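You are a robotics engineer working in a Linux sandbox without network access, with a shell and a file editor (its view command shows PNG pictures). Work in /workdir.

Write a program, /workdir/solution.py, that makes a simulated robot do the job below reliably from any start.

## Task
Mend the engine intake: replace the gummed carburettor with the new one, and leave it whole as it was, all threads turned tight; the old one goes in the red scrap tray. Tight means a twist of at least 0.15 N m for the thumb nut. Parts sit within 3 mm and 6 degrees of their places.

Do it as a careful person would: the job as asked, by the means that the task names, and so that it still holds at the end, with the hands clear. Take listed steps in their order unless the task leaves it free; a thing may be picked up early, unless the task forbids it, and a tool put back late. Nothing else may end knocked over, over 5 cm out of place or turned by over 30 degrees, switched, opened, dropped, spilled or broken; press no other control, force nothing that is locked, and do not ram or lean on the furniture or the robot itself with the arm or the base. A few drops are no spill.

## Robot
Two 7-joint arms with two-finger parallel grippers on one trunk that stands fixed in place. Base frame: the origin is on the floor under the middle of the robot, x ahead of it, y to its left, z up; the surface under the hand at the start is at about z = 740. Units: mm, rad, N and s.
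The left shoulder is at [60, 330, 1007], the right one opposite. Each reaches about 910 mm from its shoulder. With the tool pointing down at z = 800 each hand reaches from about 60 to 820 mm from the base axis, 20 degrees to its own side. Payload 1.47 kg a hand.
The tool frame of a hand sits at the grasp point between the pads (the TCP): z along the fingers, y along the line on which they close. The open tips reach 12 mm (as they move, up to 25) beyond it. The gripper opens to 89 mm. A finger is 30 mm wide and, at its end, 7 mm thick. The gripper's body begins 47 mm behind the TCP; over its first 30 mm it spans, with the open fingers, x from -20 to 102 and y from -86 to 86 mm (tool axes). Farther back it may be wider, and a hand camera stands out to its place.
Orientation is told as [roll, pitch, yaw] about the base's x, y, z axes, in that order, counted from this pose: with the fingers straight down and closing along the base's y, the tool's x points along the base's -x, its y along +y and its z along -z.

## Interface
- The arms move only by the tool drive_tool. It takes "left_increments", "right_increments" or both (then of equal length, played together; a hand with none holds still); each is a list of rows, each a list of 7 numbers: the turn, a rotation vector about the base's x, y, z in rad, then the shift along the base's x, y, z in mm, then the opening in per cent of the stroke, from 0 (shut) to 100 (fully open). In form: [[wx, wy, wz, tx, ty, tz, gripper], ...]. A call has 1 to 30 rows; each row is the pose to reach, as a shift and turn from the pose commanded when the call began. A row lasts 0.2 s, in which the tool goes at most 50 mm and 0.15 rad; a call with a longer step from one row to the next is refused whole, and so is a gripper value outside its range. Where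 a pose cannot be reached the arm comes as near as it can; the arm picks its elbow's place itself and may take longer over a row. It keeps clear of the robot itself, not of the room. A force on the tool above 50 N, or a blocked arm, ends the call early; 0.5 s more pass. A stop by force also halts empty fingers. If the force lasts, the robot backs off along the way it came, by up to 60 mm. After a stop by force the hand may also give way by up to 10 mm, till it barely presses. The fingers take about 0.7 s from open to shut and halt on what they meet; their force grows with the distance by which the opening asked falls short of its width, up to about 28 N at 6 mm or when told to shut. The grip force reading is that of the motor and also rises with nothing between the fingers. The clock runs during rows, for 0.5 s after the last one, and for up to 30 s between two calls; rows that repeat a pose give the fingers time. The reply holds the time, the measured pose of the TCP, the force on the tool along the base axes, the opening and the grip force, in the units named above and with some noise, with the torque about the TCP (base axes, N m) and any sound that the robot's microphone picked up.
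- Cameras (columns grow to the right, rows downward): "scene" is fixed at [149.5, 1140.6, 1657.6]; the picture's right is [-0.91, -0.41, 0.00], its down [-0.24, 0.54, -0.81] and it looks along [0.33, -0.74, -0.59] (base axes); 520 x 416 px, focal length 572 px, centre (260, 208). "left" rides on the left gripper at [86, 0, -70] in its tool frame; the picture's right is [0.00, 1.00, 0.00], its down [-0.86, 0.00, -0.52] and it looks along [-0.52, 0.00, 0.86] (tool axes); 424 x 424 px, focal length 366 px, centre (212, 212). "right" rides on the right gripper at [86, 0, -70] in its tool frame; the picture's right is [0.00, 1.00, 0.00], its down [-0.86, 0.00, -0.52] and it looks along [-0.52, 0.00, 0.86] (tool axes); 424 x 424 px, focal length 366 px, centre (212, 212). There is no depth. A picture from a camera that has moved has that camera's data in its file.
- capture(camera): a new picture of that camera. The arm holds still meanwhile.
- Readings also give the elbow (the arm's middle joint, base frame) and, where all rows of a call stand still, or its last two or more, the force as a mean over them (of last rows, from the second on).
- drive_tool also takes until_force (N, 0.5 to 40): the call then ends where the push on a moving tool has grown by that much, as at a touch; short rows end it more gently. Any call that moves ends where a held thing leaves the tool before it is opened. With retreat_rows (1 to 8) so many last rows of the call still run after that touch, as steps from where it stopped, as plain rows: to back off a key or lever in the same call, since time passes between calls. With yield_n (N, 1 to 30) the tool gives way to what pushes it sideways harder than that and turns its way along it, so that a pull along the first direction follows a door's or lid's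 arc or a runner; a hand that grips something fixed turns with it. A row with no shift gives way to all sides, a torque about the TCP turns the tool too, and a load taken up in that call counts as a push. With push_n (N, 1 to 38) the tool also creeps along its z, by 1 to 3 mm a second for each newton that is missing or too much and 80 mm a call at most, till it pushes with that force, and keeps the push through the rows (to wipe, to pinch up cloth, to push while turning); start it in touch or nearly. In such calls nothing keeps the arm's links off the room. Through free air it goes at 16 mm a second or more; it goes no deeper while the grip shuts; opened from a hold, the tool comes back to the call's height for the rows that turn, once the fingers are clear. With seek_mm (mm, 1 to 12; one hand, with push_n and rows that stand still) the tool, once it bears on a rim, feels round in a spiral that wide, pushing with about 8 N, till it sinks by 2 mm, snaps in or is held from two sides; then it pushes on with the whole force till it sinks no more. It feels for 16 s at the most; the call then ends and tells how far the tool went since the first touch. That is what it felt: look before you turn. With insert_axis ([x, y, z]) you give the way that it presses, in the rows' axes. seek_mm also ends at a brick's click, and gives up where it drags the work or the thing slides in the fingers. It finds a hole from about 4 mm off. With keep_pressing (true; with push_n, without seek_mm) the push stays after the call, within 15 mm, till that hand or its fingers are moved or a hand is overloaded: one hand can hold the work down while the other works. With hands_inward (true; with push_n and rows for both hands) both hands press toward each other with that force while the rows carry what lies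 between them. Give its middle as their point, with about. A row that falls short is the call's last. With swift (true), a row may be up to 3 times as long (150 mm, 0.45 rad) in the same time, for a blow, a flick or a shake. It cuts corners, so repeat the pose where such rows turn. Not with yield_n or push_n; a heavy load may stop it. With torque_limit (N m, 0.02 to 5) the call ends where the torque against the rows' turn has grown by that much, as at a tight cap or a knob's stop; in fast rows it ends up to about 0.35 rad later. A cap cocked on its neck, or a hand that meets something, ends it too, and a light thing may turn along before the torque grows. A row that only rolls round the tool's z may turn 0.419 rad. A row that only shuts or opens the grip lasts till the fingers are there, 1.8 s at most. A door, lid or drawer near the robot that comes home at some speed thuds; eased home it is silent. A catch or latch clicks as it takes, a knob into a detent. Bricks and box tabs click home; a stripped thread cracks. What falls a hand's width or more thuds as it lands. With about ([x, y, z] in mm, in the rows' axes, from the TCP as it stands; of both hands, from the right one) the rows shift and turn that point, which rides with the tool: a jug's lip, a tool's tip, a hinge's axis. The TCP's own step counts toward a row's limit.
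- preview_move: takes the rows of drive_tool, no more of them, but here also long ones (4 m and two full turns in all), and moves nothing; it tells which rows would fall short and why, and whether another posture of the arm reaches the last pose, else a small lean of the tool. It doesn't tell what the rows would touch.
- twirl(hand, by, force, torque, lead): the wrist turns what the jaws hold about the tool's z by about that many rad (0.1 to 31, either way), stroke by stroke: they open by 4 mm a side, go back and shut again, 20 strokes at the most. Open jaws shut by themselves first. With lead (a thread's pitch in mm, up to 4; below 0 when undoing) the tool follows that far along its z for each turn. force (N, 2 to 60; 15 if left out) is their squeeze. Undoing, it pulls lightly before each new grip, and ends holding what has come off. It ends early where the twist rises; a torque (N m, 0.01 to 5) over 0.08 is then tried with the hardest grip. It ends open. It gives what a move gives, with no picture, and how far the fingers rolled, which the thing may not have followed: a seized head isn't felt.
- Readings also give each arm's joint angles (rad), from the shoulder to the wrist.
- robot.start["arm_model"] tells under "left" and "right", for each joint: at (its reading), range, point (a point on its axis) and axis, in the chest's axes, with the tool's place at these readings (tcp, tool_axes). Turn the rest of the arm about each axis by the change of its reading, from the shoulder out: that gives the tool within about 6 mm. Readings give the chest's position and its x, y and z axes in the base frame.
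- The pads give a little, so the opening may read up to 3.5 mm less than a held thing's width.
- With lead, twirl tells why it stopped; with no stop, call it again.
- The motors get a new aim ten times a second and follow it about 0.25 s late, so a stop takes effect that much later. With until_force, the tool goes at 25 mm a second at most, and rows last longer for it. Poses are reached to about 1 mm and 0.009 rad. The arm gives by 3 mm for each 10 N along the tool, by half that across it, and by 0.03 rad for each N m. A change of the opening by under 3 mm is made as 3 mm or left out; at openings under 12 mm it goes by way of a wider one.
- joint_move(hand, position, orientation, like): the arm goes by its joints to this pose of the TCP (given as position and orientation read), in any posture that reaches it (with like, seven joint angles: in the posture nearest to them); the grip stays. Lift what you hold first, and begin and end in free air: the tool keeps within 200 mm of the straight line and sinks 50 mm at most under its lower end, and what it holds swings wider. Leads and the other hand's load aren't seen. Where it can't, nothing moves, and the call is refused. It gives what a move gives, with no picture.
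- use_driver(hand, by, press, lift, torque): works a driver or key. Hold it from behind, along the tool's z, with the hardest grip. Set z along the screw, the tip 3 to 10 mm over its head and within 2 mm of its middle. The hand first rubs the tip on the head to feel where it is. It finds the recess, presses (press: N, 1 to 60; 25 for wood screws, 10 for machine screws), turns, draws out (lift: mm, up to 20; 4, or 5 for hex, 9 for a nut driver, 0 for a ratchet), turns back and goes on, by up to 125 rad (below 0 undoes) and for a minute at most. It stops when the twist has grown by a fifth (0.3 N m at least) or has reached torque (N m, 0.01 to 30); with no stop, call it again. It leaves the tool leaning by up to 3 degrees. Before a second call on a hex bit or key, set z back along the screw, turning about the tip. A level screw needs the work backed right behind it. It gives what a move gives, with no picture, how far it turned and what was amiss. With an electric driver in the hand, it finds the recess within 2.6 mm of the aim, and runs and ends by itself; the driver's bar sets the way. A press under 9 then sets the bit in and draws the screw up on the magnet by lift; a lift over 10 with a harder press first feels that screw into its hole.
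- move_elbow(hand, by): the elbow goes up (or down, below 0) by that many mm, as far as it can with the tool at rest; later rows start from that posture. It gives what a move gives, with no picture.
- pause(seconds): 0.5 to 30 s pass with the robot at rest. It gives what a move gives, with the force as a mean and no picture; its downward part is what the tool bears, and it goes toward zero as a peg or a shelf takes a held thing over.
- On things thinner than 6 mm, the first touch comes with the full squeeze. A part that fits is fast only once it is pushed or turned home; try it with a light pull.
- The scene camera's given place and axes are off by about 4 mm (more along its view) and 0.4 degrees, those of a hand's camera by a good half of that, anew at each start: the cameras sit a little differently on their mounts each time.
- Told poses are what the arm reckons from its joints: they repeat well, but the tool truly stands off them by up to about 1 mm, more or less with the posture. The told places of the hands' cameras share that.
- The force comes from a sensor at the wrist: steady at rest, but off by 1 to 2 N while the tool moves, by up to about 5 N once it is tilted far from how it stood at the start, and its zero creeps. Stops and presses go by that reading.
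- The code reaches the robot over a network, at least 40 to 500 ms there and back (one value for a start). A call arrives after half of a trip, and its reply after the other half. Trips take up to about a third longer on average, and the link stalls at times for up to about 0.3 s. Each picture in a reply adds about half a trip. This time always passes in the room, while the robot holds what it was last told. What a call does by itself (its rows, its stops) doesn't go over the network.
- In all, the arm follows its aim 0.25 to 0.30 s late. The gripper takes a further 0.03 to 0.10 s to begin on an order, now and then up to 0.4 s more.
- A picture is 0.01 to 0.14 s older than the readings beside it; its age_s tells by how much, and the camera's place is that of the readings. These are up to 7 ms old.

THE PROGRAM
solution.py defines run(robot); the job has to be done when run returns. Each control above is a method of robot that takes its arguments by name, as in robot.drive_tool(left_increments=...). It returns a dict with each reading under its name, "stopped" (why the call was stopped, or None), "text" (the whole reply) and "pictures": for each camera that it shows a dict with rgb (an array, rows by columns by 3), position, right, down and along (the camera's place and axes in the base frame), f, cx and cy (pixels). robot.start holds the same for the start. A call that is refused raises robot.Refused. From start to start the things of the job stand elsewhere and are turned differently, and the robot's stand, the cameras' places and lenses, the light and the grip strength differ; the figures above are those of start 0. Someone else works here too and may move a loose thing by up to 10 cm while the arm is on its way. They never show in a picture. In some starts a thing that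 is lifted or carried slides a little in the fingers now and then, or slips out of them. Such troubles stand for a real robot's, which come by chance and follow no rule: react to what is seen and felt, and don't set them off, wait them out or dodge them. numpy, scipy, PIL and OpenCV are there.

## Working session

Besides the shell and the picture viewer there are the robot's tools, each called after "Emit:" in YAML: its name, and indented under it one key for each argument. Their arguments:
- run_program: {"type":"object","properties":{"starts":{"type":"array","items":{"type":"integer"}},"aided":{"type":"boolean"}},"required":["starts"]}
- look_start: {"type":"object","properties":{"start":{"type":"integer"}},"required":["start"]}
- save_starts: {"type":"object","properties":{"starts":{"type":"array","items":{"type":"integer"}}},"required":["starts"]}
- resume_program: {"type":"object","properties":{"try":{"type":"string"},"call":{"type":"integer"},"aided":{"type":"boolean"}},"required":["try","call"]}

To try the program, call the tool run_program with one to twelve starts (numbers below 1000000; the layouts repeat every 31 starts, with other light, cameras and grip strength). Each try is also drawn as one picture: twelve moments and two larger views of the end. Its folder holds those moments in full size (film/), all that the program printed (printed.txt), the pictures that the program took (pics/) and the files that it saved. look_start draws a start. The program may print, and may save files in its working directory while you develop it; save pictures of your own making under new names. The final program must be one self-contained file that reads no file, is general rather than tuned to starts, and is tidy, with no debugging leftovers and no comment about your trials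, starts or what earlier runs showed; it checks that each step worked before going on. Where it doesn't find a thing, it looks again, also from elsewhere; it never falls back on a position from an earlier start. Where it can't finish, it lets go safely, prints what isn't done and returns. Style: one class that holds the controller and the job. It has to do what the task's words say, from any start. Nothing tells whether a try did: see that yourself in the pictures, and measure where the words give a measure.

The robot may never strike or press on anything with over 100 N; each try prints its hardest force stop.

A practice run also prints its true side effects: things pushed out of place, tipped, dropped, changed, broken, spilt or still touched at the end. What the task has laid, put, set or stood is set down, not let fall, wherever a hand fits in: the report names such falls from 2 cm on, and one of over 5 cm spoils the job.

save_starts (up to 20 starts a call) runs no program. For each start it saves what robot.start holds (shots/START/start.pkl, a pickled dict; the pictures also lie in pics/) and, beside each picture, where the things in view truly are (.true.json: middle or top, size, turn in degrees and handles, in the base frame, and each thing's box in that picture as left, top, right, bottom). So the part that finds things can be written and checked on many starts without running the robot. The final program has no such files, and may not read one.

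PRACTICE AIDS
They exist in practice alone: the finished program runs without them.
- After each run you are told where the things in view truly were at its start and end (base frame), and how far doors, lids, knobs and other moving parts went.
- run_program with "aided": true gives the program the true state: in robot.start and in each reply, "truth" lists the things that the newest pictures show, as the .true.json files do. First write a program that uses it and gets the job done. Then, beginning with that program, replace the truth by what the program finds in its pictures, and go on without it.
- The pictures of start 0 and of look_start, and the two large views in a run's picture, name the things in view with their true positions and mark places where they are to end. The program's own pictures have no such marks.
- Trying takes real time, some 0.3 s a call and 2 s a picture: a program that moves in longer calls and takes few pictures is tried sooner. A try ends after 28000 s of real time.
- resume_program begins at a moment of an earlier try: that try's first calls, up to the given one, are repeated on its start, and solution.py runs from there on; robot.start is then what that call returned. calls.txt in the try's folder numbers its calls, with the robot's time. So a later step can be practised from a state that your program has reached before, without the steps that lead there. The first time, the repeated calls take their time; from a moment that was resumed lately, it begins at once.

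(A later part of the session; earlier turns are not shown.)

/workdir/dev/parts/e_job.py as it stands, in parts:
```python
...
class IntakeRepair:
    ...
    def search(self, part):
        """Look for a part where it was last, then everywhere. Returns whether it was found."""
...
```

Emit:
run_program:
  starts: [65,15,16,20,21,23,24,25]

```text
start 65: the program ran to its end; ended at 521 s after 243 calls; force stops 0; side effects: pressed on ci bench with the arm or base; picture: runs/025_start65/film.png
truly, at the start (base frame, mm): heat insulator middle [680.0, 270.0, 809.0], turned 90.0 degrees; new carburettor middle [872.0, 111.0, 765.0], turned 167.0 degrees; filter base middle [680.0, 270.0, 874.0], turned 90.0 degrees; air cleaner cover middle [680.0, 270.0, 891.0], turned 90.0 degrees; thumb nut middle [680.0, 243.0, 919.0], turned 90.0 degrees; thumb nut middle [680.0, 297.0, 919.0], turned 90.0 degrees; gummed carburettor middle [689.0, 270.0, 841.0], turned 90.0 degrees; red scrap tray top [607.0, -106.0, 744.0], turned 99.0 degrees
truly, at the end (base frame, mm): heat insulator middle [680.0, 270.0, 809.0], turned 90.0 degrees; new carburettor middle [457.0, 53.0, 765.0], turned 51.0 degrees; filter base middle [380.0, 220.0, 748.0], turned 150.0 degrees; air cleaner cover middle [380.0, 221.0, 765.0], turned 150.0 degrees; thumb nut middle [500.0, 190.0, 749.0], turned 125.0 degrees; thumb nut middle [580.0, 80.0, 749.0], turned 125.0 degrees; gummed carburettor middle [604.0, -106.0, 769.0], turned 99.0 degrees; red scrap tray top [607.0, -106.0, 744.0], turned 99.0 degrees; scrap tray middle [607.0, -106.0, 757.0], turned 99.0 degrees
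Trouble: the arm was stopped on its way.
Trouble: the arm was stopped on its way.
Trouble: the arm was stopped on its way.
Not done: fitting the new carburettor, fitting the air cleaner, tightening the first thumb nut, tightening the second thumb nut, the last look.
t=521 engine (680.0 269.9 910.3 y90.1 t0.0)

start 15: the program ran to its end; ended at 982 s after 455 calls; force stops 0; side effects: none; picture: runs/025_start15/film.png
truly, at the start (base frame, mm): heat insulator middle [570.0, -20.0, 809.0], turned -90.0 degrees; new carburettor middle [469.0, 44.0, 765.0], turned -14.0 degrees; filter base middle [570.0, -20.0, 874.0], turned -90.0 degrees; air cleaner cover middle [570.0, -20.0, 891.0], turned -90.0 degrees; thumb nut middle [570.0, 7.0, 919.0], turned -90.0 degrees; thumb nut middle [570.0, -47.0, 919.0], turned -90.0 degrees; gummed carburettor middle [561.0, -20.0, 841.0], turned -90.0 degrees; red scrap tray top [596.0, 325.0, 744.0], turned -116.0 degrees
truly, at the end (base frame, mm): heat insulator middle [570.0, -20.0, 809.0], turned -90.0 degrees; new carburettor middle [562.0, -20.0, 841.0], turned -90.0 degrees; filter base middle [570.0, -20.0, 874.0], turned -90.0 degrees; air cleaner cover middle [571.0, -20.0, 890.0], turned -90.0 degrees; thumb nut middle [570.0, 7.0, 919.0], turned -120.0 degrees; gummed carburettor middle [587.0, 326.0, 769.0], turned 66.0 degrees; red scrap tray top [596.0, 325.0, 744.0], turned -116.0 degrees
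The intake is mended.
t=982 engine (570.0 -20.2 909.6 y90.3 t0.0)

start 16: the program ran to its end; ended at 866 s after 428 calls; force stops 0; side effects: none; picture: runs/025_start16/film.png
truly, at the start (base frame, mm): heat insulator middle [670.0, -120.0, 809.0], turned -90.0 degrees; new carburettor middle [568.0, -76.0, 765.0], turned -116.0 degrees; filter base middle [670.0, -120.0, 874.0], turned -90.0 degrees; air cleaner cover middle [670.0, -120.0, 891.0], turned -90.0 degrees; thumb nut middle [670.0, -93.0, 919.0], turned -90.0 degrees; thumb nut middle [670.0, -147.0, 919.0], turned -90.0 degrees; gummed carburettor middle [661.0, -120.0, 841.0], turned -90.0 degrees; red scrap tray top [583.0, 193.0, 744.0], turned -104.0 degrees; scrap tray middle [583.0, 193.0, 757.0], turned -104.0 degrees
truly, at the end (base frame, mm): heat insulator middle [670.0, -120.0, 809.0], turned -90.0 degrees; new carburettor middle [662.0, -120.0, 841.0], turned -90.0 degrees; filter base middle [670.0, -120.0, 874.0], turned -90.0 degrees; air cleaner cover middle [670.0, -120.0, 891.0], turned -90.0 degrees; thumb nut middle [670.0, -93.0, 919.0], turned 165.0 degrees; thumb nut middle [670.0, -147.0, 919.0], turned -11.0 degrees; gummed carburettor middle [584.0, 192.0, 769.0], turned -105.0 degrees; red scrap tray top [583.0, 193.0, 744.0], turned -104.0 degrees
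The intake is mended.
t=866 engine (669.9 -119.7 910.0 y90.1 t0.0)

start 20: the program ran to its end; ended at 1637 s after 807 calls; force stops 0; side effects: none; picture: runs/025_start20/film.png
truly, at the start (base frame, mm): heat insulator middle [570.0, 80.0, 809.0], turned -90.0 degrees; new carburettor middle [709.0, 229.0, 765.0], turned -30.0 degrees; filter base middle [570.0, 80.0, 874.0], turned -90.0 degrees; air cleaner cover middle [570.0, 80.0, 891.0], turned -90.0 degrees; thumb nut middle [570.0, 107.0, 919.0], turned -90.0 degrees; thumb nut middle [570.0, 53.0, 919.0], turned -90.0 degrees; gummed carburettor middle [561.0, 80.0, 841.0], turned -90.0 degrees; red scrap tray top [436.0, 361.0, 744.0], turned -60.0 degrees
truly, at the end (base frame, mm): heat insulator middle [570.0, 80.0, 809.0], turned -90.0 degrees; new carburettor middle [562.0, 80.0, 841.0], turned -90.0 degrees; filter base middle [569.0, 80.0, 875.0], turned -90.0 degrees; paper element middle [566.0, 80.0, 892.0], turned -90.0 degrees; air cleaner cover middle [564.0, 80.0, 899.0], turned -90.0 degrees; thumb nut middle [389.0, -9.0, 749.0], turned -54.0 degrees; thumb nut middle [337.0, 32.0, 749.0], turned 171.0 degrees; gummed carburettor middle [439.0, 366.0, 769.0], turned -58.0 degrees; scrap tray middle [436.0, 361.0, 757.0], turned -60.0 degrees
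Trouble: the new carburettor slipped out of the fingers.
Trouble: the hand didn't get where it was sent.
Trouble: the first thumb nut slipped out of the fingers.
Trouble: the first thumb nut is never where it was seen.
Trouble: the first thumb nut is never where it was seen.
Trouble: no hand can take the first thumb nut where it has to go.
Trouble: no hand can take the first thumb nut where it has to go.
Trouble: no hand can take the first thumb nut where it has to go.
Trouble: no hand can take the first thumb nut where it has to go.
Trouble: no hand can take the first thumb nut where it has to go.
Trouble: no hand can take the first thumb nut where it has to go.
Trouble: no hand can take the first thumb nut where it has to go.
Not done: tightening the first thumb nut, tightening the second thumb nut, the last look.
t=1637 engine (571.1 80.9 910.1 y89.8 t0.0)

start 21: the program ran to its end; ended at 776 s after 416 calls; force stops 0; side effects: none; picture: runs/025_start21/film.png
truly, at the start (base frame, mm): heat insulator middle [620.0, 130.0, 809.0], turned -90.0 degrees; new carburettor middle [516.0, 247.0, 765.0], turned -87.0 degrees; filter base middle [620.0, 130.0, 874.0], turned -90.0 degrees; air cleaner cover middle [620.0, 130.0, 891.0], turned -90.0 degrees; thumb nut middle [620.0, 157.0, 919.0], turned -90.0 degrees; thumb nut middle [620.0, 103.0, 919.0], turned -90.0 degrees; gummed carburettor middle [611.0, 130.0, 841.0], turned -90.0 degrees; red scrap tray top [747.0, 377.0, 744.0], turned -123.0 degrees
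truly, at the end (base frame, mm): heat insulator middle [620.0, 130.0, 809.0], turned -90.0 degrees; new carburettor middle [612.0, 130.0, 841.0], turned -90.0 degrees; filter base middle [621.0, 131.0, 874.0], turned -90.0 degrees; air cleaner cover middle [621.0, 130.0, 890.0], turned -90.0 degrees; thumb nut middle [620.0, 157.0, 919.0], turned 55.0 degrees; thumb nut middle [620.0, 103.0, 919.0], turned 147.0 degrees; gummed carburettor middle [750.0, 377.0, 769.0], turned -123.0 degrees; red scrap tray top [747.0, 377.0, 744.0], turned -123.0 degrees
The intake is mended.
t=776 engine (619.0 130.5 910.0 y89.8 t0.0)

start 23: the program ran to its end; ended at 797 s after 427 calls; force stops 0; side effects: none; picture: runs/025_start23/film.png
truly, at the start (base frame, mm): heat insulator middle [570.0, -120.0, 809.0], turned -90.0 degrees; new carburettor middle [443.0, -37.0, 765.0], turned 98.0 degrees; filter base middle [570.0, -120.0, 874.0], turned -90.0 degrees; air cleaner cover middle [570.0, -120.0, 891.0], turned -90.0 degrees; thumb nut middle [570.0, -93.0, 919.0], turned -90.0 degrees; thumb nut middle [570.0, -147.0, 919.0], turned -90.0 degrees; gummed carburettor middle [561.0, -120.0, 841.0], turned -90.0 degrees; red scrap tray top [540.0, 117.0, 744.0], turned -91.0 degrees; scrap tray middle [540.0, 117.0, 757.0], turned -91.0 degrees
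truly, at the end (base frame, mm): heat insulator middle [570.0, -120.0, 809.0], turned -90.0 degrees; new carburettor middle [562.0, -121.0, 841.0], turned -90.0 degrees; filter base middle [571.0, -120.0, 874.0], turned -90.0 degrees; air cleaner cover middle [571.0, -120.0, 890.0], turned -90.0 degrees; thumb nut middle [570.0, -93.0, 919.0], turned 104.0 degrees; thumb nut middle [570.0, -147.0, 919.0], turned 85.0 degrees; gummed carburettor middle [538.0, 119.0, 769.0], turned -91.0 degrees; red scrap tray top [540.0, 117.0, 744.0], turned -91.0 degrees
The intake is mended.
t=796 engine (570.2 -120.3 910.1 y90.2 t0.0)

start 24: the program ran to its end; ended at 903 s after 457 calls; force stops 0; side effects: none; picture: runs/025_start24/film.png
truly, at the start (base frame, mm): heat insulator middle [620.0, -70.0, 809.0], turned -90.0 degrees; new carburettor middle [700.0, 103.0, 765.0], turned -11.0 degrees; filter base middle [620.0, -70.0, 874.0], turned -90.0 degrees; air cleaner cover middle [620.0, -70.0, 891.0], turned -90.0 degrees; thumb nut middle [620.0, -43.0, 919.0], turned -90.0 degrees; thumb nut middle [620.0, -97.0, 919.0], turned -90.0 degrees; gummed carburettor middle [611.0, -70.0, 841.0], turned -90.0 degrees; red scrap tray top [543.0, 302.0, 744.0], turned -61.0 degrees
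truly, at the end (base frame, mm): heat insulator middle [620.0, -70.0, 809.0], turned -90.0 degrees; new carburettor middle [612.0, -70.0, 841.0], turned -90.0 degrees; filter base middle [620.0, -70.0, 874.0], turned -90.0 degrees; air cleaner cover middle [621.0, -70.0, 890.0], turned -90.0 degrees; thumb nut middle [620.0, -43.0, 919.0], turned -145.0 degrees; thumb nut middle [620.0, -97.0, 919.0], turned 115.0 degrees; gummed carburettor middle [541.0, 296.0, 769.0], turned -60.0 degrees; red scrap tray top [543.0, 302.0, 744.0], turned -61.0 degrees
The intake is mended.
t=902 engine (620.2 -70.5 909.7 y90.1 t0.0)

start 25: the program ran to its end; ended at 755 s after 420 calls; force stops 0; side effects: none; picture: runs/025_start25/film.png
truly, at the start (base frame, mm): heat insulator middle [620.0, 130.0, 809.0], turned -90.0 degrees; new carburettor middle [781.0, 246.0, 765.0], turned 95.0 degrees; filter base middle [620.0, 130.0, 874.0], turned -90.0 degrees; air cleaner cover middle [620.0, 130.0, 891.0], turned -90.0 degrees; thumb nut middle [620.0, 157.0, 919.0], turned -90.0 degrees; thumb nut middle [620.0, 103.0, 919.0], turned -90.0 degrees; gummed carburettor middle [611.0, 130.0, 841.0], turned -90.0 degrees; red scrap tray top [590.0, 480.0, 744.0], turned -91.0 degrees; scrap tray middle [590.0, 480.0, 757.0], turned -91.0 degrees
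truly, at the end (base frame, mm): filter base middle [620.0, 130.0, 874.0], turned -90.0 degrees; air cleaner cover middle [620.0, 130.0, 891.0], turned -90.0 degrees; thumb nut middle [620.0, 157.0, 919.0], turned 141.0 degrees; thumb nut middle [620.0, 103.0, 919.0], turned -161.0 degrees; gummed carburettor middle [587.0, 484.0, 769.0], turned -91.0 degrees; red scrap tray top [590.0, 480.0, 744.0], turned -91.0 degrees
The intake is mended.
t=755 engine (619.9 129.6 909.7 y90.0 t0.0)
```

```bash
cd /workdir; grep -c FAIL /tmp/a0.txt /tmp/a1.txt; awk '/> fit_new/{c++} c>=1' runs/025_start65/log.txt | cut -c1-290 | grep -v "cand\|capture\|pause\|!! \(take\|fetch\|mount\|fit\)" | head -52
```

```text
/tmp/a0.txt:0
/tmp/a1.txt:0
 456.2 #214 > fit_new
 456.2 #214  > mount new carburettor
 456.2 #214   > fetch new carburettor [(680.0 269.9 866.3 y90.1 t0.0)]
 456.2 #214    > take new carburettor [(680.0 269.9 866.3 y90.1 t0.0)]
 456.2 #214     > plan new carburettor [(680.0 269.9 866.3 y90.1 t0.0)]
 456.2 #214     < plan [left,grip(5.7 -7.1 -19.0 y18.9 t45.0) w70 e6.0,(460.0 60.0 790.3 y60.0 t0.0)] 6.1s
 466.5 #215     . drive r 4  [643.3, -125.4, 1039.8] [0.001, -0.002, 2.684] F [-0.1, 0.0, -0.1] T -0.03 w 88.9 q -0.024 0.789 
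 470.4 #216     . joint r 0  [280.3, -349.4, 1140.8] [0.003, 0.0, -1.503] F [0.1, 0.1, 0.5] T -0.02 w 88.9 q -0.017 -1.707 
 474.0 #217     . joint l 0  [860.3, 111.4, 1040.6] [0.001, 0.784, -3.028] F [0.0, 0.1, -0.8] T -0.01 w 88.9 q -0.257 0.572 
 476.9 #218     . drive l 9  [865.9, 109.7, 838.8] [0.0, 0.784, -3.032] F [-0.6, 0.4, -0.6] T -0.06 w 88.9 q -0.337 0.75 
 478.3 #220     > sight new carburettor view (870.2 101.8 790.3 y167.4 t0.0) 25
 478.3 #220     < sight True (869.7 102.1 790.3 y167.2 t0.0) 
 478.3 #220     > grasp left new carburettor (865.7 110.3 771.3 y-173.9 t135.0)
 480.7 #221      . drive l 1  [866.1, 110.0, 839.3] [0.002, 0.784, -3.03] F [-0.1, 0.0, -0.9] T -0.01 w 88.9 q -0.337 0.75 
 484.3 #222      . drive l 3 {'until_force': 5} [865.7, 110.7, 771.1] [0.002, 0.784, -3.03] F [0.0, -0.2, -0.5] T 0.02 w 88.9 q -0.37 0.806 
 486.1 #223      . drive l 1  [865.7, 110.4, 771.3] [0.005, 0.785, -3.033] F [0.1, -0.5, -0.6] T 0.02 w 71.0 q -0.363 0.798 
 487.5 #224      > lift left
 489.4 #225       . drive l 2 {'until_force': 12} [865.9, 110.1, 796.5] [0.003, 0.784, -3.035] F [0.1, 0.0, -2.8] T -0.01 w 71.0 q -0.351 0.775 
 489.4 #225    < take [left,(460.0 60.0 790.3 y60.0 t0.0)]
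 489.4 #225    > set_down left (460.0 60.0 790.3 y60.0 t0.0)
 489.4 #225     > carry left (469.1 61.3 791.3 y78.3 t135.0)
 494.4 #226      . drive l 20  [586.9, 75.7, 809.3] [0.093, 0.522, 1.99] F [0.3, -0.6, -3.1] T -0.02 w 71.0 q 0.949 -0.742 
 496.9 #227      . drive l 8  [472.2, 59.7, 796.3] [-0.009, 0.782, 1.366] F [0.4, -0.8, -2.7] T -0.05 w 71.0 q 1.208 -1.319 ['the left forearm leant on something, up to 24 N', 'hardest press of base, trunk or arm so far: 37 N']
 496.9 #227     > feel_down left (469.1 61.3 771.3 y78.3 t135.0) 3
 498.4 #228      . drive l 1 {'until_force': 6} [477.1, 62.6, 792.5] [-0.026, 0.768, 1.354] F [0.4, -0.9, -2.8] T -0.07 w 71.0 q 1.194 -1.326 ['the left forearm leant on something, up to 31 N', 'hardest press of base, trunk or arm so far: 58 N', 'stopped in row 1 (left hand): the arm was b
 498.4 #228     < feel_down 21.20
 498.4 #228     > let_go left
 499.9 #229      . drive l 1  [477.3, 61.8, 794.1] [-0.032, 0.771, 1.349] F [0.1, -0.8, -0.9] T -0.06 w 88.9 q 1.197 -1.328 ['the left forearm leant on something, up to 23 N', 'hardest press of base, trunk or arm so far: 58 N']
 501.4 #230      . drive l 3  [476.2, 62.6, 861.5] [-0.023, 0.775, 1.359] F [0.7, -0.8, -0.7] T -0.08 w 88.9 q 1.381 -1.271 ['the left forearm leant on something, up to 23 N', 'hardest press of base, trunk or arm so far: 58 N']
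 502.7 #232     > sight new carburettor view (467.6 61.0 811.3 y59.9 t1.6) 25
 502.7 #232     < sight True (450.3 58.7 790.3 y51.4 t0.0) 
 502.7 #232    > take new carburettor [(680.0 269.9 866.3 y90.1 t0.0)]
 502.7 #232     > plan new carburettor [(680.0 269.9 866.3 y90.1 t0.0)]
 502.7 #232     < plan [left,grip(0.0 0.0 8.9 y90.0 t0.0) w72 e0.0,(680.0 269.9 866.3 y90.1 t0.0)] 0.0s
 505.9 #233     . drive l 6  [476.2, 62.7, 1038.8] [-0.021, 0.775, 1.36] F [0.7, -0.9, -0.7] T -0.1 w 88.9 q 1.789 -1.119 ['hardest press of base, trunk or arm so far: 58 N']
 508.1 #234     . joint l 0  [478.7, 53.8, 1026.8] [-0.016, 0.728, 1.342] F [1.3, -1.7, -0.2] T -0.16 w 88.9 q 1.745 -1.136 ['the left upper arm leant on something, up to 88 N', 'hardest press of base, trunk or arm so far: 81 N', 'stopped (left hand): the arm was blocked (upper arm on some
 508.1 #234     > distrust new carburettor grip(0.0 0.0 8.9 y90.0 t0.0) w72 e0.0
 508.1 #234 > recover
 508.1 #234  > let_go left
 509.3 #235   . drive l 1  [479.3, 60.2, 1033.1] [-0.024, 0.752, 1.349] F [0.4, -1.0, -0.7] T -0.05 w 88.9 q 1.766 -1.14 ['the left upper arm leant on something, up to 18 N', 'hardest press of base, trunk or arm so far: 81 N']
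 510.4 #236   . drive l 1  [479.2, 60.4, 1040.4] [-0.024, 0.752, 1.349] F [0.4, -1.0, -0.9] T -0.07 w 88.9 q 1.778 -1.133 ['hardest press of base, trunk or arm so far: 81 N']
 510.4 #236 > fit_new
 510.4 #236  > mount new carburettor
 510.4 #236   > fetch new carburettor [(680.0 269.9 866.3 y90.1 t0.0)]
 510.4 #236    > take new carburettor [(680.0 269.9 866.3 y90.1 t0.0)]
 510.4 #236     > plan new carburettor [(680.0 269.9 866.3 y90.1 t0.0)]
 510.4 #236     < plan [left,grip(0.0 0.0 8.9 y90.0 t0.0) w72 e1.0,(680.0 269.9 866.3 y90.1 t0.0)] 0.0s
 514.2 #237     . joint l 0  [483.7, 61.3, 1041.2] [-0.028, 0.745, 1.355] F [-0.1, -0.5, -0.9] T -0.01 w 88.9 q 1.777 -1.103 ['the left upper arm leant on something, up to 134 N', 'hardest press of base, trunk or arm so far: 131 N', 'stopped (left hand): the arm was blocked (upper arm on s
 514.2 #237     > distrust new carburettor grip(0.0 0.0 8.9 y90.0 t0.0) w72 e1.0
 514.2 #237 > recover
 514.2 #237  > let_go left
 515.3 #238   . drive l 1  [482.9, 60.8, 1041.3] [-0.026, 0.745, 1.356] F [0.4, -0.9, -0.6] T -0.07 w 88.9 q 1.778 -1.103 ['hardest press of base, trunk or arm so far: 131 N']
```

View /workdir/runs/025_start65/film/11_521s.png

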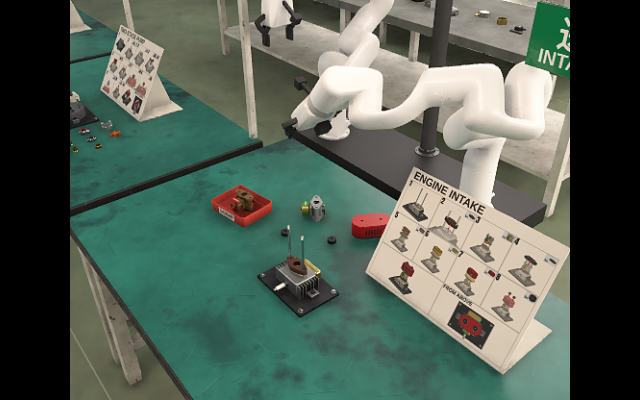

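```bash
cd /workdir; awk '/> fit_new/{c++} c>=1' runs/025_start20/log.txt | grep -v '#[0-9]* *\. ' | grep -v "capture\|> sight\|> lift\|> let_go\|> feel\|> plan\|> take\|< take\|fetch\|< look_for\|< spot\|> settle\|> review\|> spot\|> check_grip\|!! \(take\|fetch\|mount\|fit\|hold\|screw\|start\)" | sed 's/thumb nut/nut/;s/carburettor/carb/' | cut -c1-180 | awk '!/cand/ || NR<400' | head -130
```

```text
 460.0 #287 > fit_new
 460.0 #287  > mount new carb
 460.0 #287     < plan [left,grip(0.0 0.0 8.9 y-90.0 t0.0) w72 e0.0,(571.1 80.9 866.1 y-90.2 t0.0)] 0.0s
 470.1 #292      ~ cand new carb (712.1 235.2 789.1 y-30.4 t0.0)0.74/0 (712.1 235.3 739.2 y0.0 t180.0)0.52/0 (713.4 236.4 740.7 y0.0 t180.0)0.25/0 (719.5 226.1 790.2 y-50.7 t0.0)0.
 470.1 #292     < sight True (712.1 235.2 790.1 y-30.4 t0.0) 
 470.1 #292     > grasp left new carb (712.1 235.2 799.1 y63.4 t180.0)
 478.6 #297   > hold_over left (571.1 80.9 866.1 y-90.2 t0.0) 105.50
 478.6 #297    > carry left (571.0 80.8 993.0 y166.2 t180.0)
 482.2 #298     !! carry the new carb slipped out of the fingers
 482.2 #298 > recover
 484.6 #300  > search new carb
 484.6 #300   > look_for new carb (571.1 80.9 866.1 y89.8 t0.0) 60 2
 487.9 #304     ~ cand new carb (595.7 70.5 850.0 y67.8 t90.0)0.35/0 (590.1 78.4 850.7 y49.5 t90.0)0.27/0 (584.8 110.1 850.9 y151.7 t90.0)0.27/0 (581.4 72.4 849.5 y20.8 t90.0)0.25/
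 487.9 #304    < sight True (594.6 70.3 848.1 y66.5 t88.5) 
 487.9 #304  < search True
 487.9 #304 > fit_new
 487.9 #304  > mount new carb
 487.9 #304     < plan [left,grip(13.7 5.0 -25.0 y110.0 t90.0) w50 e1.0,(670.0 250.0 774.1 y8.2 t90.0)] 3.8s
 498.3 #309      ~ cand new carb (588.6 94.8 850.9 y149.4 t90.0)0.22/0 (607.2 93.5 816.5 y94.8 t180.0)0.22/0 (610.0 59.7 850.1 y70.8 t90.0)0.17/0 (595.8 60.3 850.5 y-66.4 t90.0)0.1
 498.3 #309     < sight False (594.6 70.3 848.1 y66.5 t88.5) 
 498.3 #309     > search new carb
 498.3 #309      > look_for new carb (571.1 80.9 866.1 y89.8 t0.0) 60 2
 504.2 #314        ~ cand new carb (595.8 70.1 849.9 y67.9 t90.0)0.33/0 (610.5 69.2 851.7 y72.2 t90.0)0.31/0 (585.1 110.3 851.3 y150.9 t90.0)0.30/0 (590.2 78.5 851.1 y49.9 t90.0)0.
 504.2 #314       < sight False (594.6 70.3 848.1 y66.5 t88.5) 
 513.6 #319        ~ cand new carb (552.9 47.6 849.2 y-171.4 t90.0)0.34/0 (584.8 54.3 817.0 y0.0 t180.0)0.32/0 (557.8 63.1 848.7 y-133.9 t90.0)0.30/0 (601.6 61.9 857.4 y91.3 t90.0)
 513.6 #319       < sight False (594.6 70.3 848.1 y66.5 t88.5) 
 520.5 #324       ~ cand new carb (611.1 208.0 743.8 y-56.3 t180.0)0.61/0 (943.0 -99.9 778.9 y55.3 t90.0)0.36/0 (689.2 -126.5 788.1 y-16.5 t90.0)0.23/0 (673.3 -121.6 788.6 y-16.5 t
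 520.5 #324       > look_for new carb (611.1 208.0 743.8 y-56.3 t180.0)
 550.6 #328         ~ cand new carb (610.0 209.2 739.8 y90.0 t180.0)0.61/0 (590.2 169.9 783.7 y-140.8 t90.0)0.35/0 (620.9 221.3 739.2 y135.0 t180.0)0.27/0 (593.5 172.9 772.1 y-72.7
 550.6 #328        < sight True (610.0 209.2 740.1 y90.0 t180.0) 
 550.6 #328     < search True
 550.6 #328     < plan [left,grip(-0.0 -0.7 -23.0 y90.0 t160.0) w72 e0.7,(670.0 250.0 783.1 y0.0 t90.0)] 4.1s
 563.9 #333      ~ cand new carb (612.7 208.0 739.5 y90.0 t180.0)0.74/0 (612.7 208.0 789.5 y59.3 t0.0)0.50/0 (612.3 208.1 789.6 y75.6 t0.0)0.22/0 (584.1 201.0 784.6 y131.6 t90.0)0.
 563.9 #333     < sight True (612.7 208.0 740.1 y90.0 t180.0) 
 563.9 #333     > grasp left new carb (613.3 207.6 763.2 y-30.6 t160.0)
 569.1 #335      !! grasp the hand didn't get where it was sent
 569.1 #335     > distrust new carb grip(-0.0 -0.7 -23.0 y90.0 t160.0) w72 e0.7
 569.1 #335 > recover
 571.1 #337 > fit_new
 571.1 #337  > mount new carb
 571.1 #337     < plan [left,grip(0.0 1.3 -43.7 y90.0 t160.0) w72 e2.0,(670.0 250.0 783.1 y0.0 t90.0)] 3.8s
 582.0 #342      ~ cand new carb (613.0 207.8 739.6 y-90.0 t180.0)0.74/0 (613.1 207.9 789.6 y59.4 t0.0)0.50/0 (618.7 212.3 739.3 y-90.0 t180.0)0.24/0 (611.5 205.1 739.5 y180.0 t180
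 582.0 #342     < sight True (613.0 207.8 740.1 y-90.0 t180.0) 
 582.0 #342     > grasp left new carb (611.9 208.5 783.8 y-30.5 t160.0)
 591.1 #347    > set_down left (670.0 250.0 783.1 y0.0 t90.0)
 591.1 #347     > carry left (670.0 293.4 804.7 y90.2 t109.9)
 605.4 #352     < feel_down -1.96
 608.6 #356      ~ cand new carb (693.0 269.9 774.7 y148.8 t90.0)0.38/0 (644.4 274.1 773.5 y-158.8 t90.0)0.33/0 (691.1 274.1 784.8 y79.9 t90.0)0.25/0 (685.6 254.0 774.1 y127.2 t90.
 608.6 #356     < sight False (669.9 249.9 781.3 y-0.3 t89.9) 
 608.6 #356     > look_for new carb (669.9 249.9 781.3 y-0.3 t89.9)
 617.4 #361       ~ cand new carb (668.0 248.5 781.7 y-0.4 t90.0)0.62/0 (677.0 248.8 781.0 y14.1 t90.0)0.27/0 (673.1 291.4 771.9 y-125.1 t90.0)0.25/0 (688.7 267.1 782.0 y61.5 t90.0
 617.4 #361      < sight True (668.0 248.5 783.1 y-0.4 t90.0) 
 617.4 #361     < plan [left,grip(-0.0 -1.8 -26.0 y90.0 t60.0) w72 e0.7,(620.0 270.0 790.1 y0.0 t0.0)] 3.9s
 630.2 #366      ~ cand new carb (670.7 251.6 782.8 y-0.3 t90.0)0.70/0 (653.4 262.8 784.6 y-86.7 t90.0)0.22/0 (663.3 253.7 782.1 y-14.0 t90.0)0.22/0 (692.3 266.2 782.6 y66.3 t90.0)
 630.2 #366     < sight True (670.7 251.6 783.1 y-0.3 t90.0) 
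 630.2 #366     > grasp left new carb (670.8 277.7 781.3 y89.7 t150.0)
 639.6 #371    > set_down left (620.0 270.0 790.1 y0.0 t0.0)
 639.6 #371     > carry left (620.2 268.3 784.1 y90.3 t120.0)
 648.9 #374     < feel_down -1.59
 652.0 #378      ~ cand new carb (621.7 271.3 789.0 y-0.9 t0.0)0.78/0 (621.7 271.3 788.7 y179.1 t0.0)0.73/0 (621.7 271.3 738.7 y-0.9 t180.0)0.73/0 (621.7 271.3 738.7 y180.0 t180.0)
 652.0 #378     < sight True (621.7 271.3 790.1 y-0.9 t0.0) 
 652.0 #378     < plan [left,grip(0.0 0.0 8.9 y-90.0 t0.0) w72 e0.0,(571.1 80.9 866.1 y-90.2 t0.0)] 0.0s
 662.6 #383      ~ cand new carb (620.6 269.5 789.1 y-0.9 t0.0)0.73/0 (620.6 269.6 739.2 y-28.0 t180.0)0.52/0 (613.5 267.6 791.0 y11.1 t0.0)0.26/0 (620.6 270.9 740.8 y90.0 t180.0)0
 662.6 #383     < sight True (620.6 269.5 790.1 y-0.9 t0.0) 
 662.6 #383     > grasp left new carb (620.6 269.5 799.1 y0.0 t180.0)
 670.9 #388   > hold_over left (571.1 80.9 866.1 y-90.2 t0.0) 105.50
 670.9 #388    > carry left (571.2 81.1 992.8 y-90.2 t179.8)
 676.7 #391      ~ find_held (570.8 82.2 982.8 y-89.9 t0.2) 0.71 0.1s
 676.7 #391    < check_grip grip (0.6 0.6 10.2 y-90.0 t0.2) part (570.8 82.2 982.8 y-89.9 t0.2)
 696.1 #396   < feel_down -1.78
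 699.3 #400    ~ cand new carb (569.0 79.9 864.5 y-90.2 t0.0)0.67/0 (572.5 81.8 864.7 y-67.5 t0.0)0.26/0 (568.5 80.5 865.6 y-118.2 t0.0)0.24/0 (572.3 80.8 817.7 y76.0 t180.0)0.26/0
 699.3 #400   < sight True (569.0 79.9 866.1 y-90.2 t0.0) mounted
 699.3 #400 > fit_cleaner
 699.3 #400  > mount air cleaner
 699.3 #400     < plan [left,grip(0.0 0.0 -26.6 y0.0 t0.0) w60 e0.0,(571.1 80.9 910.1 y89.8 t0.0)] 0.0s
 706.6 #405      ~ cand air cleaner (480.4 -119.8 783.5 y120.4 t0.0)0.89/0 (480.4 -119.8 783.5 y120.4 t0.0)0.89/0 (480.2 -119.6 783.3 y120.3 t0.0)0.80/0 (493.6 -116.0 782.9 y90.6 t
 706.6 #405     < sight True (480.4 -119.8 784.1 y120.4 t0.0) 
 706.6 #405     > grasp left air cleaner (480.4 -119.8 757.6 y0.0 t180.0)
 716.2 #410   > hold_over left (571.1 80.9 910.1 y89.8 t0.0) 55.50
 716.2 #410    > carry left (571.4 80.3 955.2 y179.6 t179.8)
 721.4 #413      ~ find_held (572.1 80.8 977.0 y89.6 t0.2) 0.72 0.3s
 721.4 #413    < check_grip grip (-0.7 0.7 -21.9 y-0.0 t0.4) part (572.1 80.8 977.0 y89.6 t0.2)
 733.3 #421   < feel_down -0.80
 736.5 #425    ~ cand air cleaner (571.0 81.5 909.4 y89.9 t0.0)0.83/0 (583.9 84.0 910.0 y118.5 t0.0)0.25/0 (582.6 78.2 910.0 y63.0 t0.0)0.24/0 (559.2 84.6 909.2 y63.4 t0.0)0.22/0 0
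 736.5 #425   < sight True (571.0 81.5 910.1 y89.9 t0.0) mounted
 736.5 #425 > screw_on first nut
 736.5 #425  > start_nut first nut
 736.5 #425     < plan [left,grip(0.0 0.0 11.0 y150.0 t0.0) w25 e0.0,(571.0 53.9 934.1 y89.8 t0.0)] 0.2s
 743.4 #430      ~ cand first nut (380.2 121.1 758.9 y5.4 t0.0)0.71/0 (380.6 121.7 757.5 y-115.3 t40.1)0.50/0 (381.0 122.2 742.6 y90.0 t180.0)0.44/0 (376.8 113.5 753.9 y-114.1 t90.
 743.4 #430     < sight True (380.2 121.1 758.1 y-90.0 t0.0) 
 743.4 #430     > grasp left first nut (380.2 121.1 769.1 y90.0 t180.0)
 750.7 #435   > hold_over left (571.0 53.9 934.1 y162.2 t0.0) 7
 750.7 #435    > carry left (571.3 54.1 964.2 y-137.9 t179.8)
 758.6 #437     !! carry the first nut slipped out of the fingers
 758.6 #437 > recover
 761.1 #439  > search first nut
 761.1 #439   > look_for first nut (571.1 80.9 928.1 y89.8 t0.0) 60 2
 765.5 #444     ~ cand first nut (617.8 88.4 921.4 y-179.1 t90.0)0.52/0 (618.1 108.2 920.8 y-179.1 t90.0)0.47/0 (631.2 82.6 922.4 y-1.1 t90.0)0.43/0 (620.6 134.8 910.1 y-135.0 t180
 765.5 #444    < sight True (618.8 89.9 926.6 y-179.6 t84.0) 
 765.5 #444  < search True
 765.5 #444 > screw_on first nut
 765.5 #444  > start_nut first nut
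 765.5 #444     < plan [left,grip(-16.2 -0.0 2.4 y180.0 t80.0) w25 e0.5,(620.0 270.0 758.3 y-90.0 t40.1)] 8.2s
 781.5 #448      ~ cand first nut (614.4 85.1 922.4 y92.3 t90.0)0.26/0 (639.8 86.5 922.5 y91.9 t90.0)0.21/0 (616.2 85.8 922.3 y-85.3 t90.0)0.16/0 (609.2 85.3 922.3 y-85.7 t90.0)0.1
 781.5 #448     < sight False (618.8 89.9 926.6 y-179.6 t84.0) 
 781.5 #448     > search first nut
 781.5 #448      > look_for first nut (571.1 80.9 928.1 y89.8 t0.0) 60 2
 789.8 #453        ~ cand first nut (631.7 83.4 922.4 y-1.6 t90.0)0.40/0 (614.6 128.6 921.6 y-179.7 t90.0)0.39/0 (628.9 129.6 921.5 y7.0 t90.0)0.38/0 (621.3 128.0 928.3 y-153.8 t40
 789.8 #453       < sight False (618.8 89.9 926.6 y-179.6 t84.0) 
 795.0 #457        ~ cand first nut (602.1 50.9 924.5 y-177.7 t90.0)0.40/0 (601.2 58.9 923.9 y-173.1 t90.0)0.36/0 (600.7 65.2 922.6 y-179.0 t90.0)0.35/0 (615.9 23.4 922.9 y-2.0 t90
 795.0 #457       < sight True (602.0 47.4 931.9 y-178.6 t90.2) 
 795.0 #457     < search True
 795.0 #457     < plan [left,grip(-17.5 -0.0 -0.5 y180.0 t90.0) w25 e0.5,(620.0 270.0 758.3 y-90.0 t40.1)] 7.3s
 808.1 #461      ~ cand first nut (609.6 63.0 922.5 y-81.4 t90.0)0.30/0 (609.6 63.0 922.5 y-81.4 t90.0)0.30/0 (629.1 65.6 923.2 y-81.1 t90.0)0.22/0 (592.3 21.3 921.3 y38.6 t90.0)0.
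 808.1 #461     < sight False (602.0 47.4 931.9 y-178.6 t90.2) 
 808.1 #461     > search first nut
 808.1 #461      > look_for first nut (571.1 80.9 928.1 y89.8 t0.0) 60 2
 816.2 #466        ~ cand first nut (617.6 88.1 921.8 y-176.8 t90.0)0.46/0 (631.7 83.3 922.2 y-2.2 t90.0)0.44/0 (615.1 128.3 921.8 y-179.7 t90.0)0.44/0 (629.9 128.9 921.4 y4.8 t90.
 816.2 #466       < sight True (617.6 88.1 922.5 y-177.6 t90.0) 
 816.2 #466     < search True
 816.2 #466     < plan [left,grip(-17.5 -0.0 -0.5 y180.0 t90.0) w25 e0.5,(620.0 270.0 758.3 y-90.0 t40.1)] 6.4s
 830.4 #470      ~ cand first nut (618.1 82.5 922.5 y92.4 t90.0)0.28/0 (627.6 82.9 922.5 y92.4 t90.0)0.24/0 (637.9 83.9 922.5 y-85.4 t90.0)0.15/0 (641.8 65.3 928.3 y161.8 t40.1)0.1
 830.4 #470     < sight False (617.6 88.1 922.5 y-177.6 t90.0) 
 830.4 #470     > search first nut
 830.4 #470      > look_for first nut (571.1 80.9 928.1 y89.8 t0.0) 60 2
 838.5 #475        ~ cand first nut (631.8 90.1 923.3 y1.4 t90.0)0.49/0 (615.0 128.8 921.7 y-179.0 t90.0)0.43/0 (628.9 130.2 921.7 y7.6 t90.0)0.42/0 (620.3 135.0 910.3 y90.0 t180.0
 838.5 #475       < sight True (631.8 90.1 922.5 y1.4 t90.0) 
 838.5 #475     < search True
 838.5 #475     < plan [left,grip(-17.5 -0.0 -0.5 y180.0 t90.0) w25 e0.5,(620.0 270.0 758.3 y-90.0 t40.1)] 6.6s
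 849.6 #479      ~ cand first nut (647.4 67.5 922.8 y67.7 t90.0)0.43/0 (653.4 78.8 922.1 y27.3 t90.0)0.40/0 (649.5 109.9 922.4 y-28.9 t90.0)0.37/0 (654.8 73.7 922.9 y-4.9 t90.0)0.3
```

View /workdir/runs/025_start20/film.png

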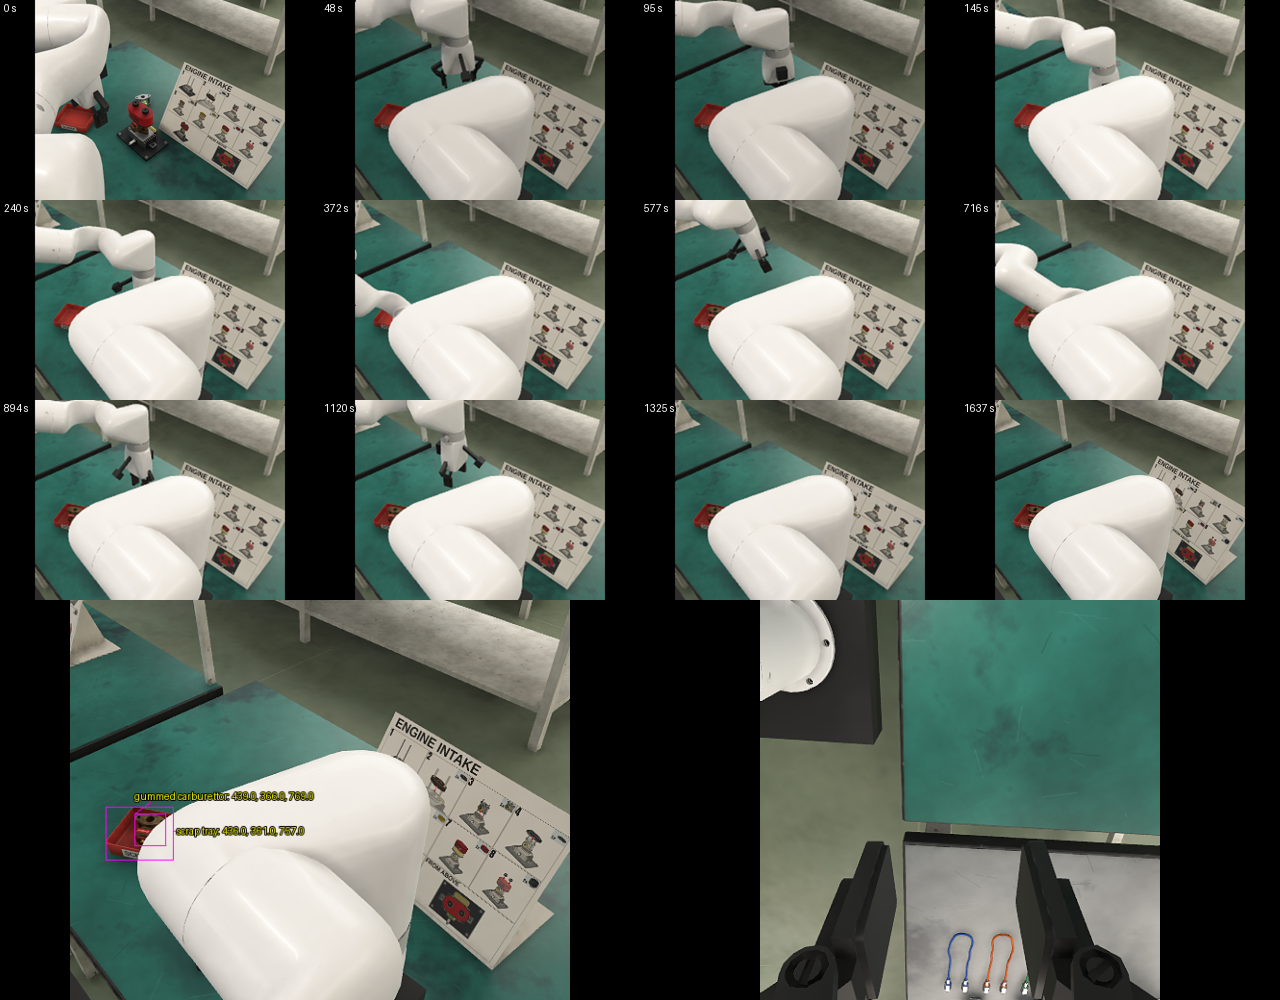

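```bash
cd /workdir; python3 - <<'E'
import re,glob,collections
d=collections.defaultdict(list)
for f in sorted(glob.glob('runs/02[1245]_*/log.txt')):
    L=open(f).read().split('\n')
    for i,l in enumerate(L):
        if '< sight True' in l and 'cand' in L[i-1]:
            m=re.search(r'cand (.*?) \((\S+) (\S+) (\S+) y\S+ t(\S+)\)([\d.]+)',L[i-1])
            if not m: continue
            n=m[1].replace('first ','').replace('second ','')
            if 'start20' in f and 'nut' in n and float(m[4])>900: continue
            d[n].append((float(m[6]),f[5:-8]+l.split()[1]))
for n,v in d.items():
    v.sort(); print(n,len(v),'median',v[len(v)//2][0],'low',v[:7])
E
awk '$1>850' runs/025_start20/log.txt | grep "leant\|stopped\|out of reach\|grasp\|!! take\|hardest" | cut -c1-250 | head -14; grep "TRUE\|< sight" runs/025_start20/log.txt | tail -12
```

```text
new carburettor 93 median 0.67 low [(0.35, '025_start20#304'), (0.54, '025_start21#29'), (0.55, '025_start65#28'), (0.56, '022_start1#29'), (0.56, '022_start3#29'), (0.57, '021_start2#34'), (0.58, '021_start2#276')]
scrap tray 71 median 0.77 low [(0.46, '022_start1#228'), (0.47, '025_start16#236'), (0.56, '025_start16#35'), (0.6, '022_start1#556'), (0.61, '024_start34#210'), (0.63, '021_start0#401'), (0.63, '024_start7#407')]
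thumb nut 81 median 0.71 low [(0.37, '025_start20#764'), (0.39, '025_start20#681'), (0.45, '025_start20#698'), (0.46, '025_start20#605'), (0.47, '025_start20#759'), (0.49, '025_start20#804'), (0.54, '022_start3#96')]
air cleaner 68 median 0.83 low [(0.72, '025_start21#252'), (0.73, '022_start2#277'), (0.75, '021_start0#176'), (0.75, '021_start0#270'), (0.75, '021_start2#171'), (0.75, '022_start2#161'), (0.75, '025_start21#159')]
gummed carburettor 107 median 0.67 low [(0.52, '021_start0#406'), (0.53, '021_start0#227'), (0.53, '025_start16#196'), (0.53, '025_start16#419'), (0.54, '022_start3#179'), (0.55, '025_start21#200'), (0.56, '022_start2#179')]
 893.1 #497     !! take the first thumb nut is never where it was seen
1015.2 #556     !! take the first thumb nut is never where it was seen
1161.7 #641     !! take no hand can take the first thumb nut where it has to go
1222.5 #669     !! take no hand can take the first thumb nut where it has to go
1249.2 #681     !! take no hand can take the first thumb nut where it has to go
1300.6 #698     !! take no hand can take the first thumb nut where it has to go
1413.3 #740     !! take no hand can take the first thumb nut where it has to go
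1503.8 #764     !! take no hand can take the first thumb nut where it has to go
1600.5 #804     !! take no hand can take the first thumb nut where it has to go
1413.3 #740        < sight True (563.3 39.0 758.5 y88.2 t90.0) 
1449.2 #746    < sight True (617.9 89.2 922.5 y179.9 t90.0) 
1465.6 #750     < sight False (617.9 89.2 922.5 y179.9 t90.0) 
1474.0 #755       < sight True (630.1 129.5 758.5 y4.1 t90.0) 
1487.8 #759     < sight True (634.2 109.5 758.3 y-179.7 t40.1) 
1503.8 #764     < sight True (635.2 98.0 768.7 y-179.8 t44.4) 
1511.7 #771    < sight False (635.2 98.0 768.7 y-179.8 t44.4) 
1517.5 #775    < sight False (635.2 98.0 768.7 y-179.8 t44.4) 
1547.5 #784     < sight True (727.7 12.0 752.5 y166.5 t90.0) 
1564.4 #789     < sight False (727.7 12.0 752.5 y166.5 t90.0) 
1593.2 #799        < sight False (727.7 12.0 752.5 y166.5 t90.0) 
1600.5 #804        < sight True (565.8 39.1 758.5 y91.8 t90.0) 
```

```bash
cd /workdir; awk '$1>736' runs/025_start20/log.txt | grep '\. \(drive\|joint\)' | awk '{f=0; for(i=1;i<=NF;i++) if($i=="F"){gsub(/[\[\],]/,"",$(i+1));gsub(/[\[\],]/,"",$(i+2));gsub(/[\[\],]/,"",$(i+3)); if($(i+1)^2+$(i+2)^2+$(i+3)^2>25) f=1}; if(f || /\[.[a-z]/) print}' | cut -c1-260 | head; grep "#43[5-9] " runs/025_start20/log.txt | cut -c1-250;  awk '$1>893' runs/025_start20/log.txt | grep "< sight True" -B1 | cut -c1-150 | grep -v "^--" | tail -32; ls runs/025_start20/pics | grep png | tail -62 | tr '\n' ' '
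```

```text
758.6 #437 . drive l 20 [492.3, 81.8, 943.9] [0.004, 0.0, -2.639] F 0.1 0.6 -0.3 T 0.0 w 0.0 q -0.045 1.019 ['heard: thud', 'stopped in row 10 (left hand): the held thing left the tool; the commanded pose is now the measured one']
 750.7 #435       . drive l 2 {'until_force': 12} [380.1, 121.2, 794.5] [-0.002, -0.002, 1.045] F [0.0, 0.8, -0.6] T 0.01 w 24.8 q 0.04 -1.513 
 750.7 #435    < take [left,(571.0 53.9 934.1 y89.8 t0.0)]
 750.7 #435   < fetch [left,(571.0 53.9 934.1 y89.8 t0.0)]
 750.7 #435   > hold_over left (571.0 53.9 934.1 y162.2 t0.0) 7
 750.7 #435    > carry left (571.3 54.1 964.2 y-137.9 t179.8)
 756.0 #436     . drive l 20  [454.2, 95.1, 883.9] [0.0, 0.0, 2.756] F [0.1, 0.5, -0.7] T 0.01 w 24.8 q 0.002 0.15 
 758.6 #437     . drive l 20  [492.3, 81.8, 943.9] [0.004, 0.0, -2.639] F [0.1, 0.6, -0.3] T 0.0 w 0.0 q -0.045 1.019 ['heard: thud', 'stopped in row 10 (left hand): the held thing left the tool; the commanded pose is now the measured one']
 758.6 #437     !! carry the first thumb nut slipped out of the fingers
 758.6 #437    !! hold_over the first thumb nut slipped out of the fingers
 758.6 #437   !! start_nut the first thumb nut slipped out of the fingers
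 758.6 #437  !! screw_on the first thumb nut slipped out of the fingers
 758.6 #437 > recover
 758.6 #437  > let_go left
 759.7 #438   . drive l 1  [492.3, 81.7, 944.2] [0.004, 0.0, -2.639] F [0.3, 0.7, -0.1] T 0.0 w 44.8 q -0.044 1.019 
 761.1 #439   . drive l 3  [491.9, 81.9, 1014.1] [0.005, 0.001, -2.638] F [0.1, 0.5, -0.5] T 0.0 w 44.8 q -0.038 1.023 
 761.1 #439  > search first thumb nut
 761.1 #439   > look_for first thumb nut (571.1 80.9 928.1 y89.8 t0.0) 60 2
1021.1 #562     ~ cand first thumb nut (618.1 89.0 921.7 y179.6 t90.0)0.50/0 (628.9 129.8 921.2 y6.1 t90.0)0.45/0 (615.1 128.9 921.9 y-179.1 t90.0)0.4
1021.1 #562    < sight True (618.1 89.0 922.5 y179.6 t90.0) 
1043.8 #571        ~ cand first thumb nut (615.0 128.8 921.6 y-178.3 t90.0)0.45/0 (631.7 89.4 922.7 y-0.4 t90.0)0.44/0 (631.6 83.8 922.2 y-1.6 t90.0)0
1043.8 #571       < sight True (615.0 128.8 922.5 y-178.3 t90.0) 
1072.8 #584        ~ cand first thumb nut (601.8 51.2 924.1 y-177.8 t90.0)0.51/0 (600.9 59.3 924.0 y-174.7 t90.0)0.38/0 (600.5 65.6 922.5 y-179.3 t90.
1072.8 #584       < sight True (601.8 51.2 922.5 y-177.8 t90.0) 
1122.1 #605         ~ cand first thumb nut (598.7 133.5 758.5 y-170.4 t90.0)0.46/0 (613.0 153.6 758.3 y164.3 t90.0)0.41/0 (616.3 154.1 758.7 y-169.7 t
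1122.1 #605        < sight True (598.7 133.5 758.5 y-170.4 t90.0) 
1170.8 #648     ~ cand first thumb nut (618.2 89.7 922.6 y178.1 t90.0)0.47/0 (629.3 129.8 921.7 y6.0 t90.0)0.40/0 (614.9 129.2 922.2 y-179.5 t90.0)0.3
1170.8 #648    < sight True (618.2 89.7 922.5 y178.1 t90.0) 
1222.5 #669         ~ cand first thumb nut (923.1 131.3 752.4 y-111.2 t90.0)0.70/0 (930.0 129.1 752.7 y-110.1 t90.0)0.56/0 (930.1 129.0 752.7 y-109.9 
1222.5 #669        < sight True (923.1 131.3 752.5 y-111.2 t90.0) 
1249.2 #681      ~ cand first thumb nut (746.9 -99.5 752.4 y-64.0 t90.0)0.39/0 (736.6 -103.8 752.3 y-68.6 t90.0)0.35/0 (730.0 -106.9 752.4 y-64.1 t90.
1249.2 #681     < sight True (751.5 -98.7 756.6 y-65.7 t95.7) 
1300.6 #698      ~ cand first thumb nut (949.3 73.7 752.4 y-98.1 t90.0)0.45/0 (937.4 75.7 752.3 y-98.6 t90.0)0.43/0 (942.0 75.4 752.4 y78.8 t90.0)0.24
1300.6 #698     < sight True (949.3 73.7 752.5 y-98.1 t90.0) 
1346.5 #720      ~ cand first thumb nut (684.0 -21.4 752.0 y178.3 t90.0)0.55/0 (700.1 -12.2 752.3 y-12.7 t90.0)0.53/0 (693.4 -33.6 752.4 y-3.6 t90.0)0
1346.5 #720     < sight True (684.0 -21.4 752.5 y178.3 t90.0) 
1413.3 #740         ~ cand first thumb nut (563.3 39.0 758.3 y88.2 t90.0)0.68/0 (565.6 38.9 758.3 y91.8 t90.0)0.48/0 1.6s
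1413.3 #740        < sight True (563.3 39.0 758.5 y88.2 t90.0) 
1449.2 #746     ~ cand first thumb nut (617.9 89.2 921.7 y179.9 t90.0)0.54/0 (618.1 108.6 921.0 y178.5 t90.0)0.48/0 (630.3 129.4 921.5 y4.1 t90.0)0.47
1449.2 #746    < sight True (617.9 89.2 922.5 y179.9 t90.0) 
1474.0 #755        ~ cand first thumb nut (630.1 129.5 922.1 y4.1 t90.0)0.49/0 (631.2 82.5 922.6 y-6.5 t90.0)0.46/0 (619.3 119.7 922.0 y165.0 t90.0)0.
1474.0 #755       < sight True (630.1 129.5 758.5 y4.1 t90.0) 
1487.8 #759      ~ cand first thumb nut (634.2 109.5 766.8 y-179.7 t40.1)0.47/0 (617.6 128.1 765.0 y179.1 t40.1)0.33/0 (618.5 123.4 764.6 y-136.0 t40.
1487.8 #759     < sight True (634.2 109.5 758.3 y-179.7 t40.1) 
1503.8 #764      ~ cand first thumb nut (625.2 96.4 758.8 y179.5 t40.1)0.37/0 (626.0 98.6 759.8 y-172.4 t40.1)0.36/0 (624.6 104.9 758.7 y-173.0 t40.1)
1503.8 #764     < sight True (635.2 98.0 768.7 y-179.8 t44.4) 
1547.5 #784      ~ cand first thumb nut (727.7 12.0 751.9 y166.5 t90.0)0.57/0 (742.3 1.1 751.9 y-0.6 t90.0)0.54/0 (724.9 -0.1 751.7 y169.3 t90.0)0.54/
1547.5 #784     < sight True (727.7 12.0 752.5 y166.5 t90.0) 
1600.5 #804         ~ cand first thumb nut (565.8 39.1 758.3 y91.8 t90.0)0.49/0 (607.5 30.3 758.2 y-73.8 t90.0)0.46/0 1.3s
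1600.5 #804        < sight True (565.8 39.1 758.5 y91.8 t90.0) 
571_left.png 576_left.png 581_left.png 585_left.png 590_left.png 594_left.png 599_left.png 604_left.png 609_left.png 613_left.png 619_left.png 623_left.png 628_left.png 633_left.png 638_left.png 642_left.png 646_left.png 651_left.png 655_left.png 659_left.png 664_left.png 667_scene.png 671_left.png 675_left.png 679_left.png 683_left.png 688_right.png 692_right.png 696_right.png 700_right.png 707_left.png 712_left.png 717_left.png 721_left.png 725_left.png 729_left.png 736_left.png 742_right.png 749_right.png 754_left.png 759_left.png 766_left.png 772_right.png 777_right.png 782_right.png 787_right.png 792_right.png 798_left.png 803_left.png 809_left.png 813_left.png 819_left.png 823_left.png 828_left.png 835_left.png 839_left.png 843_left.png 848_right.png 854_right.png 860_left.png 864_left.png 869_left.png 
```

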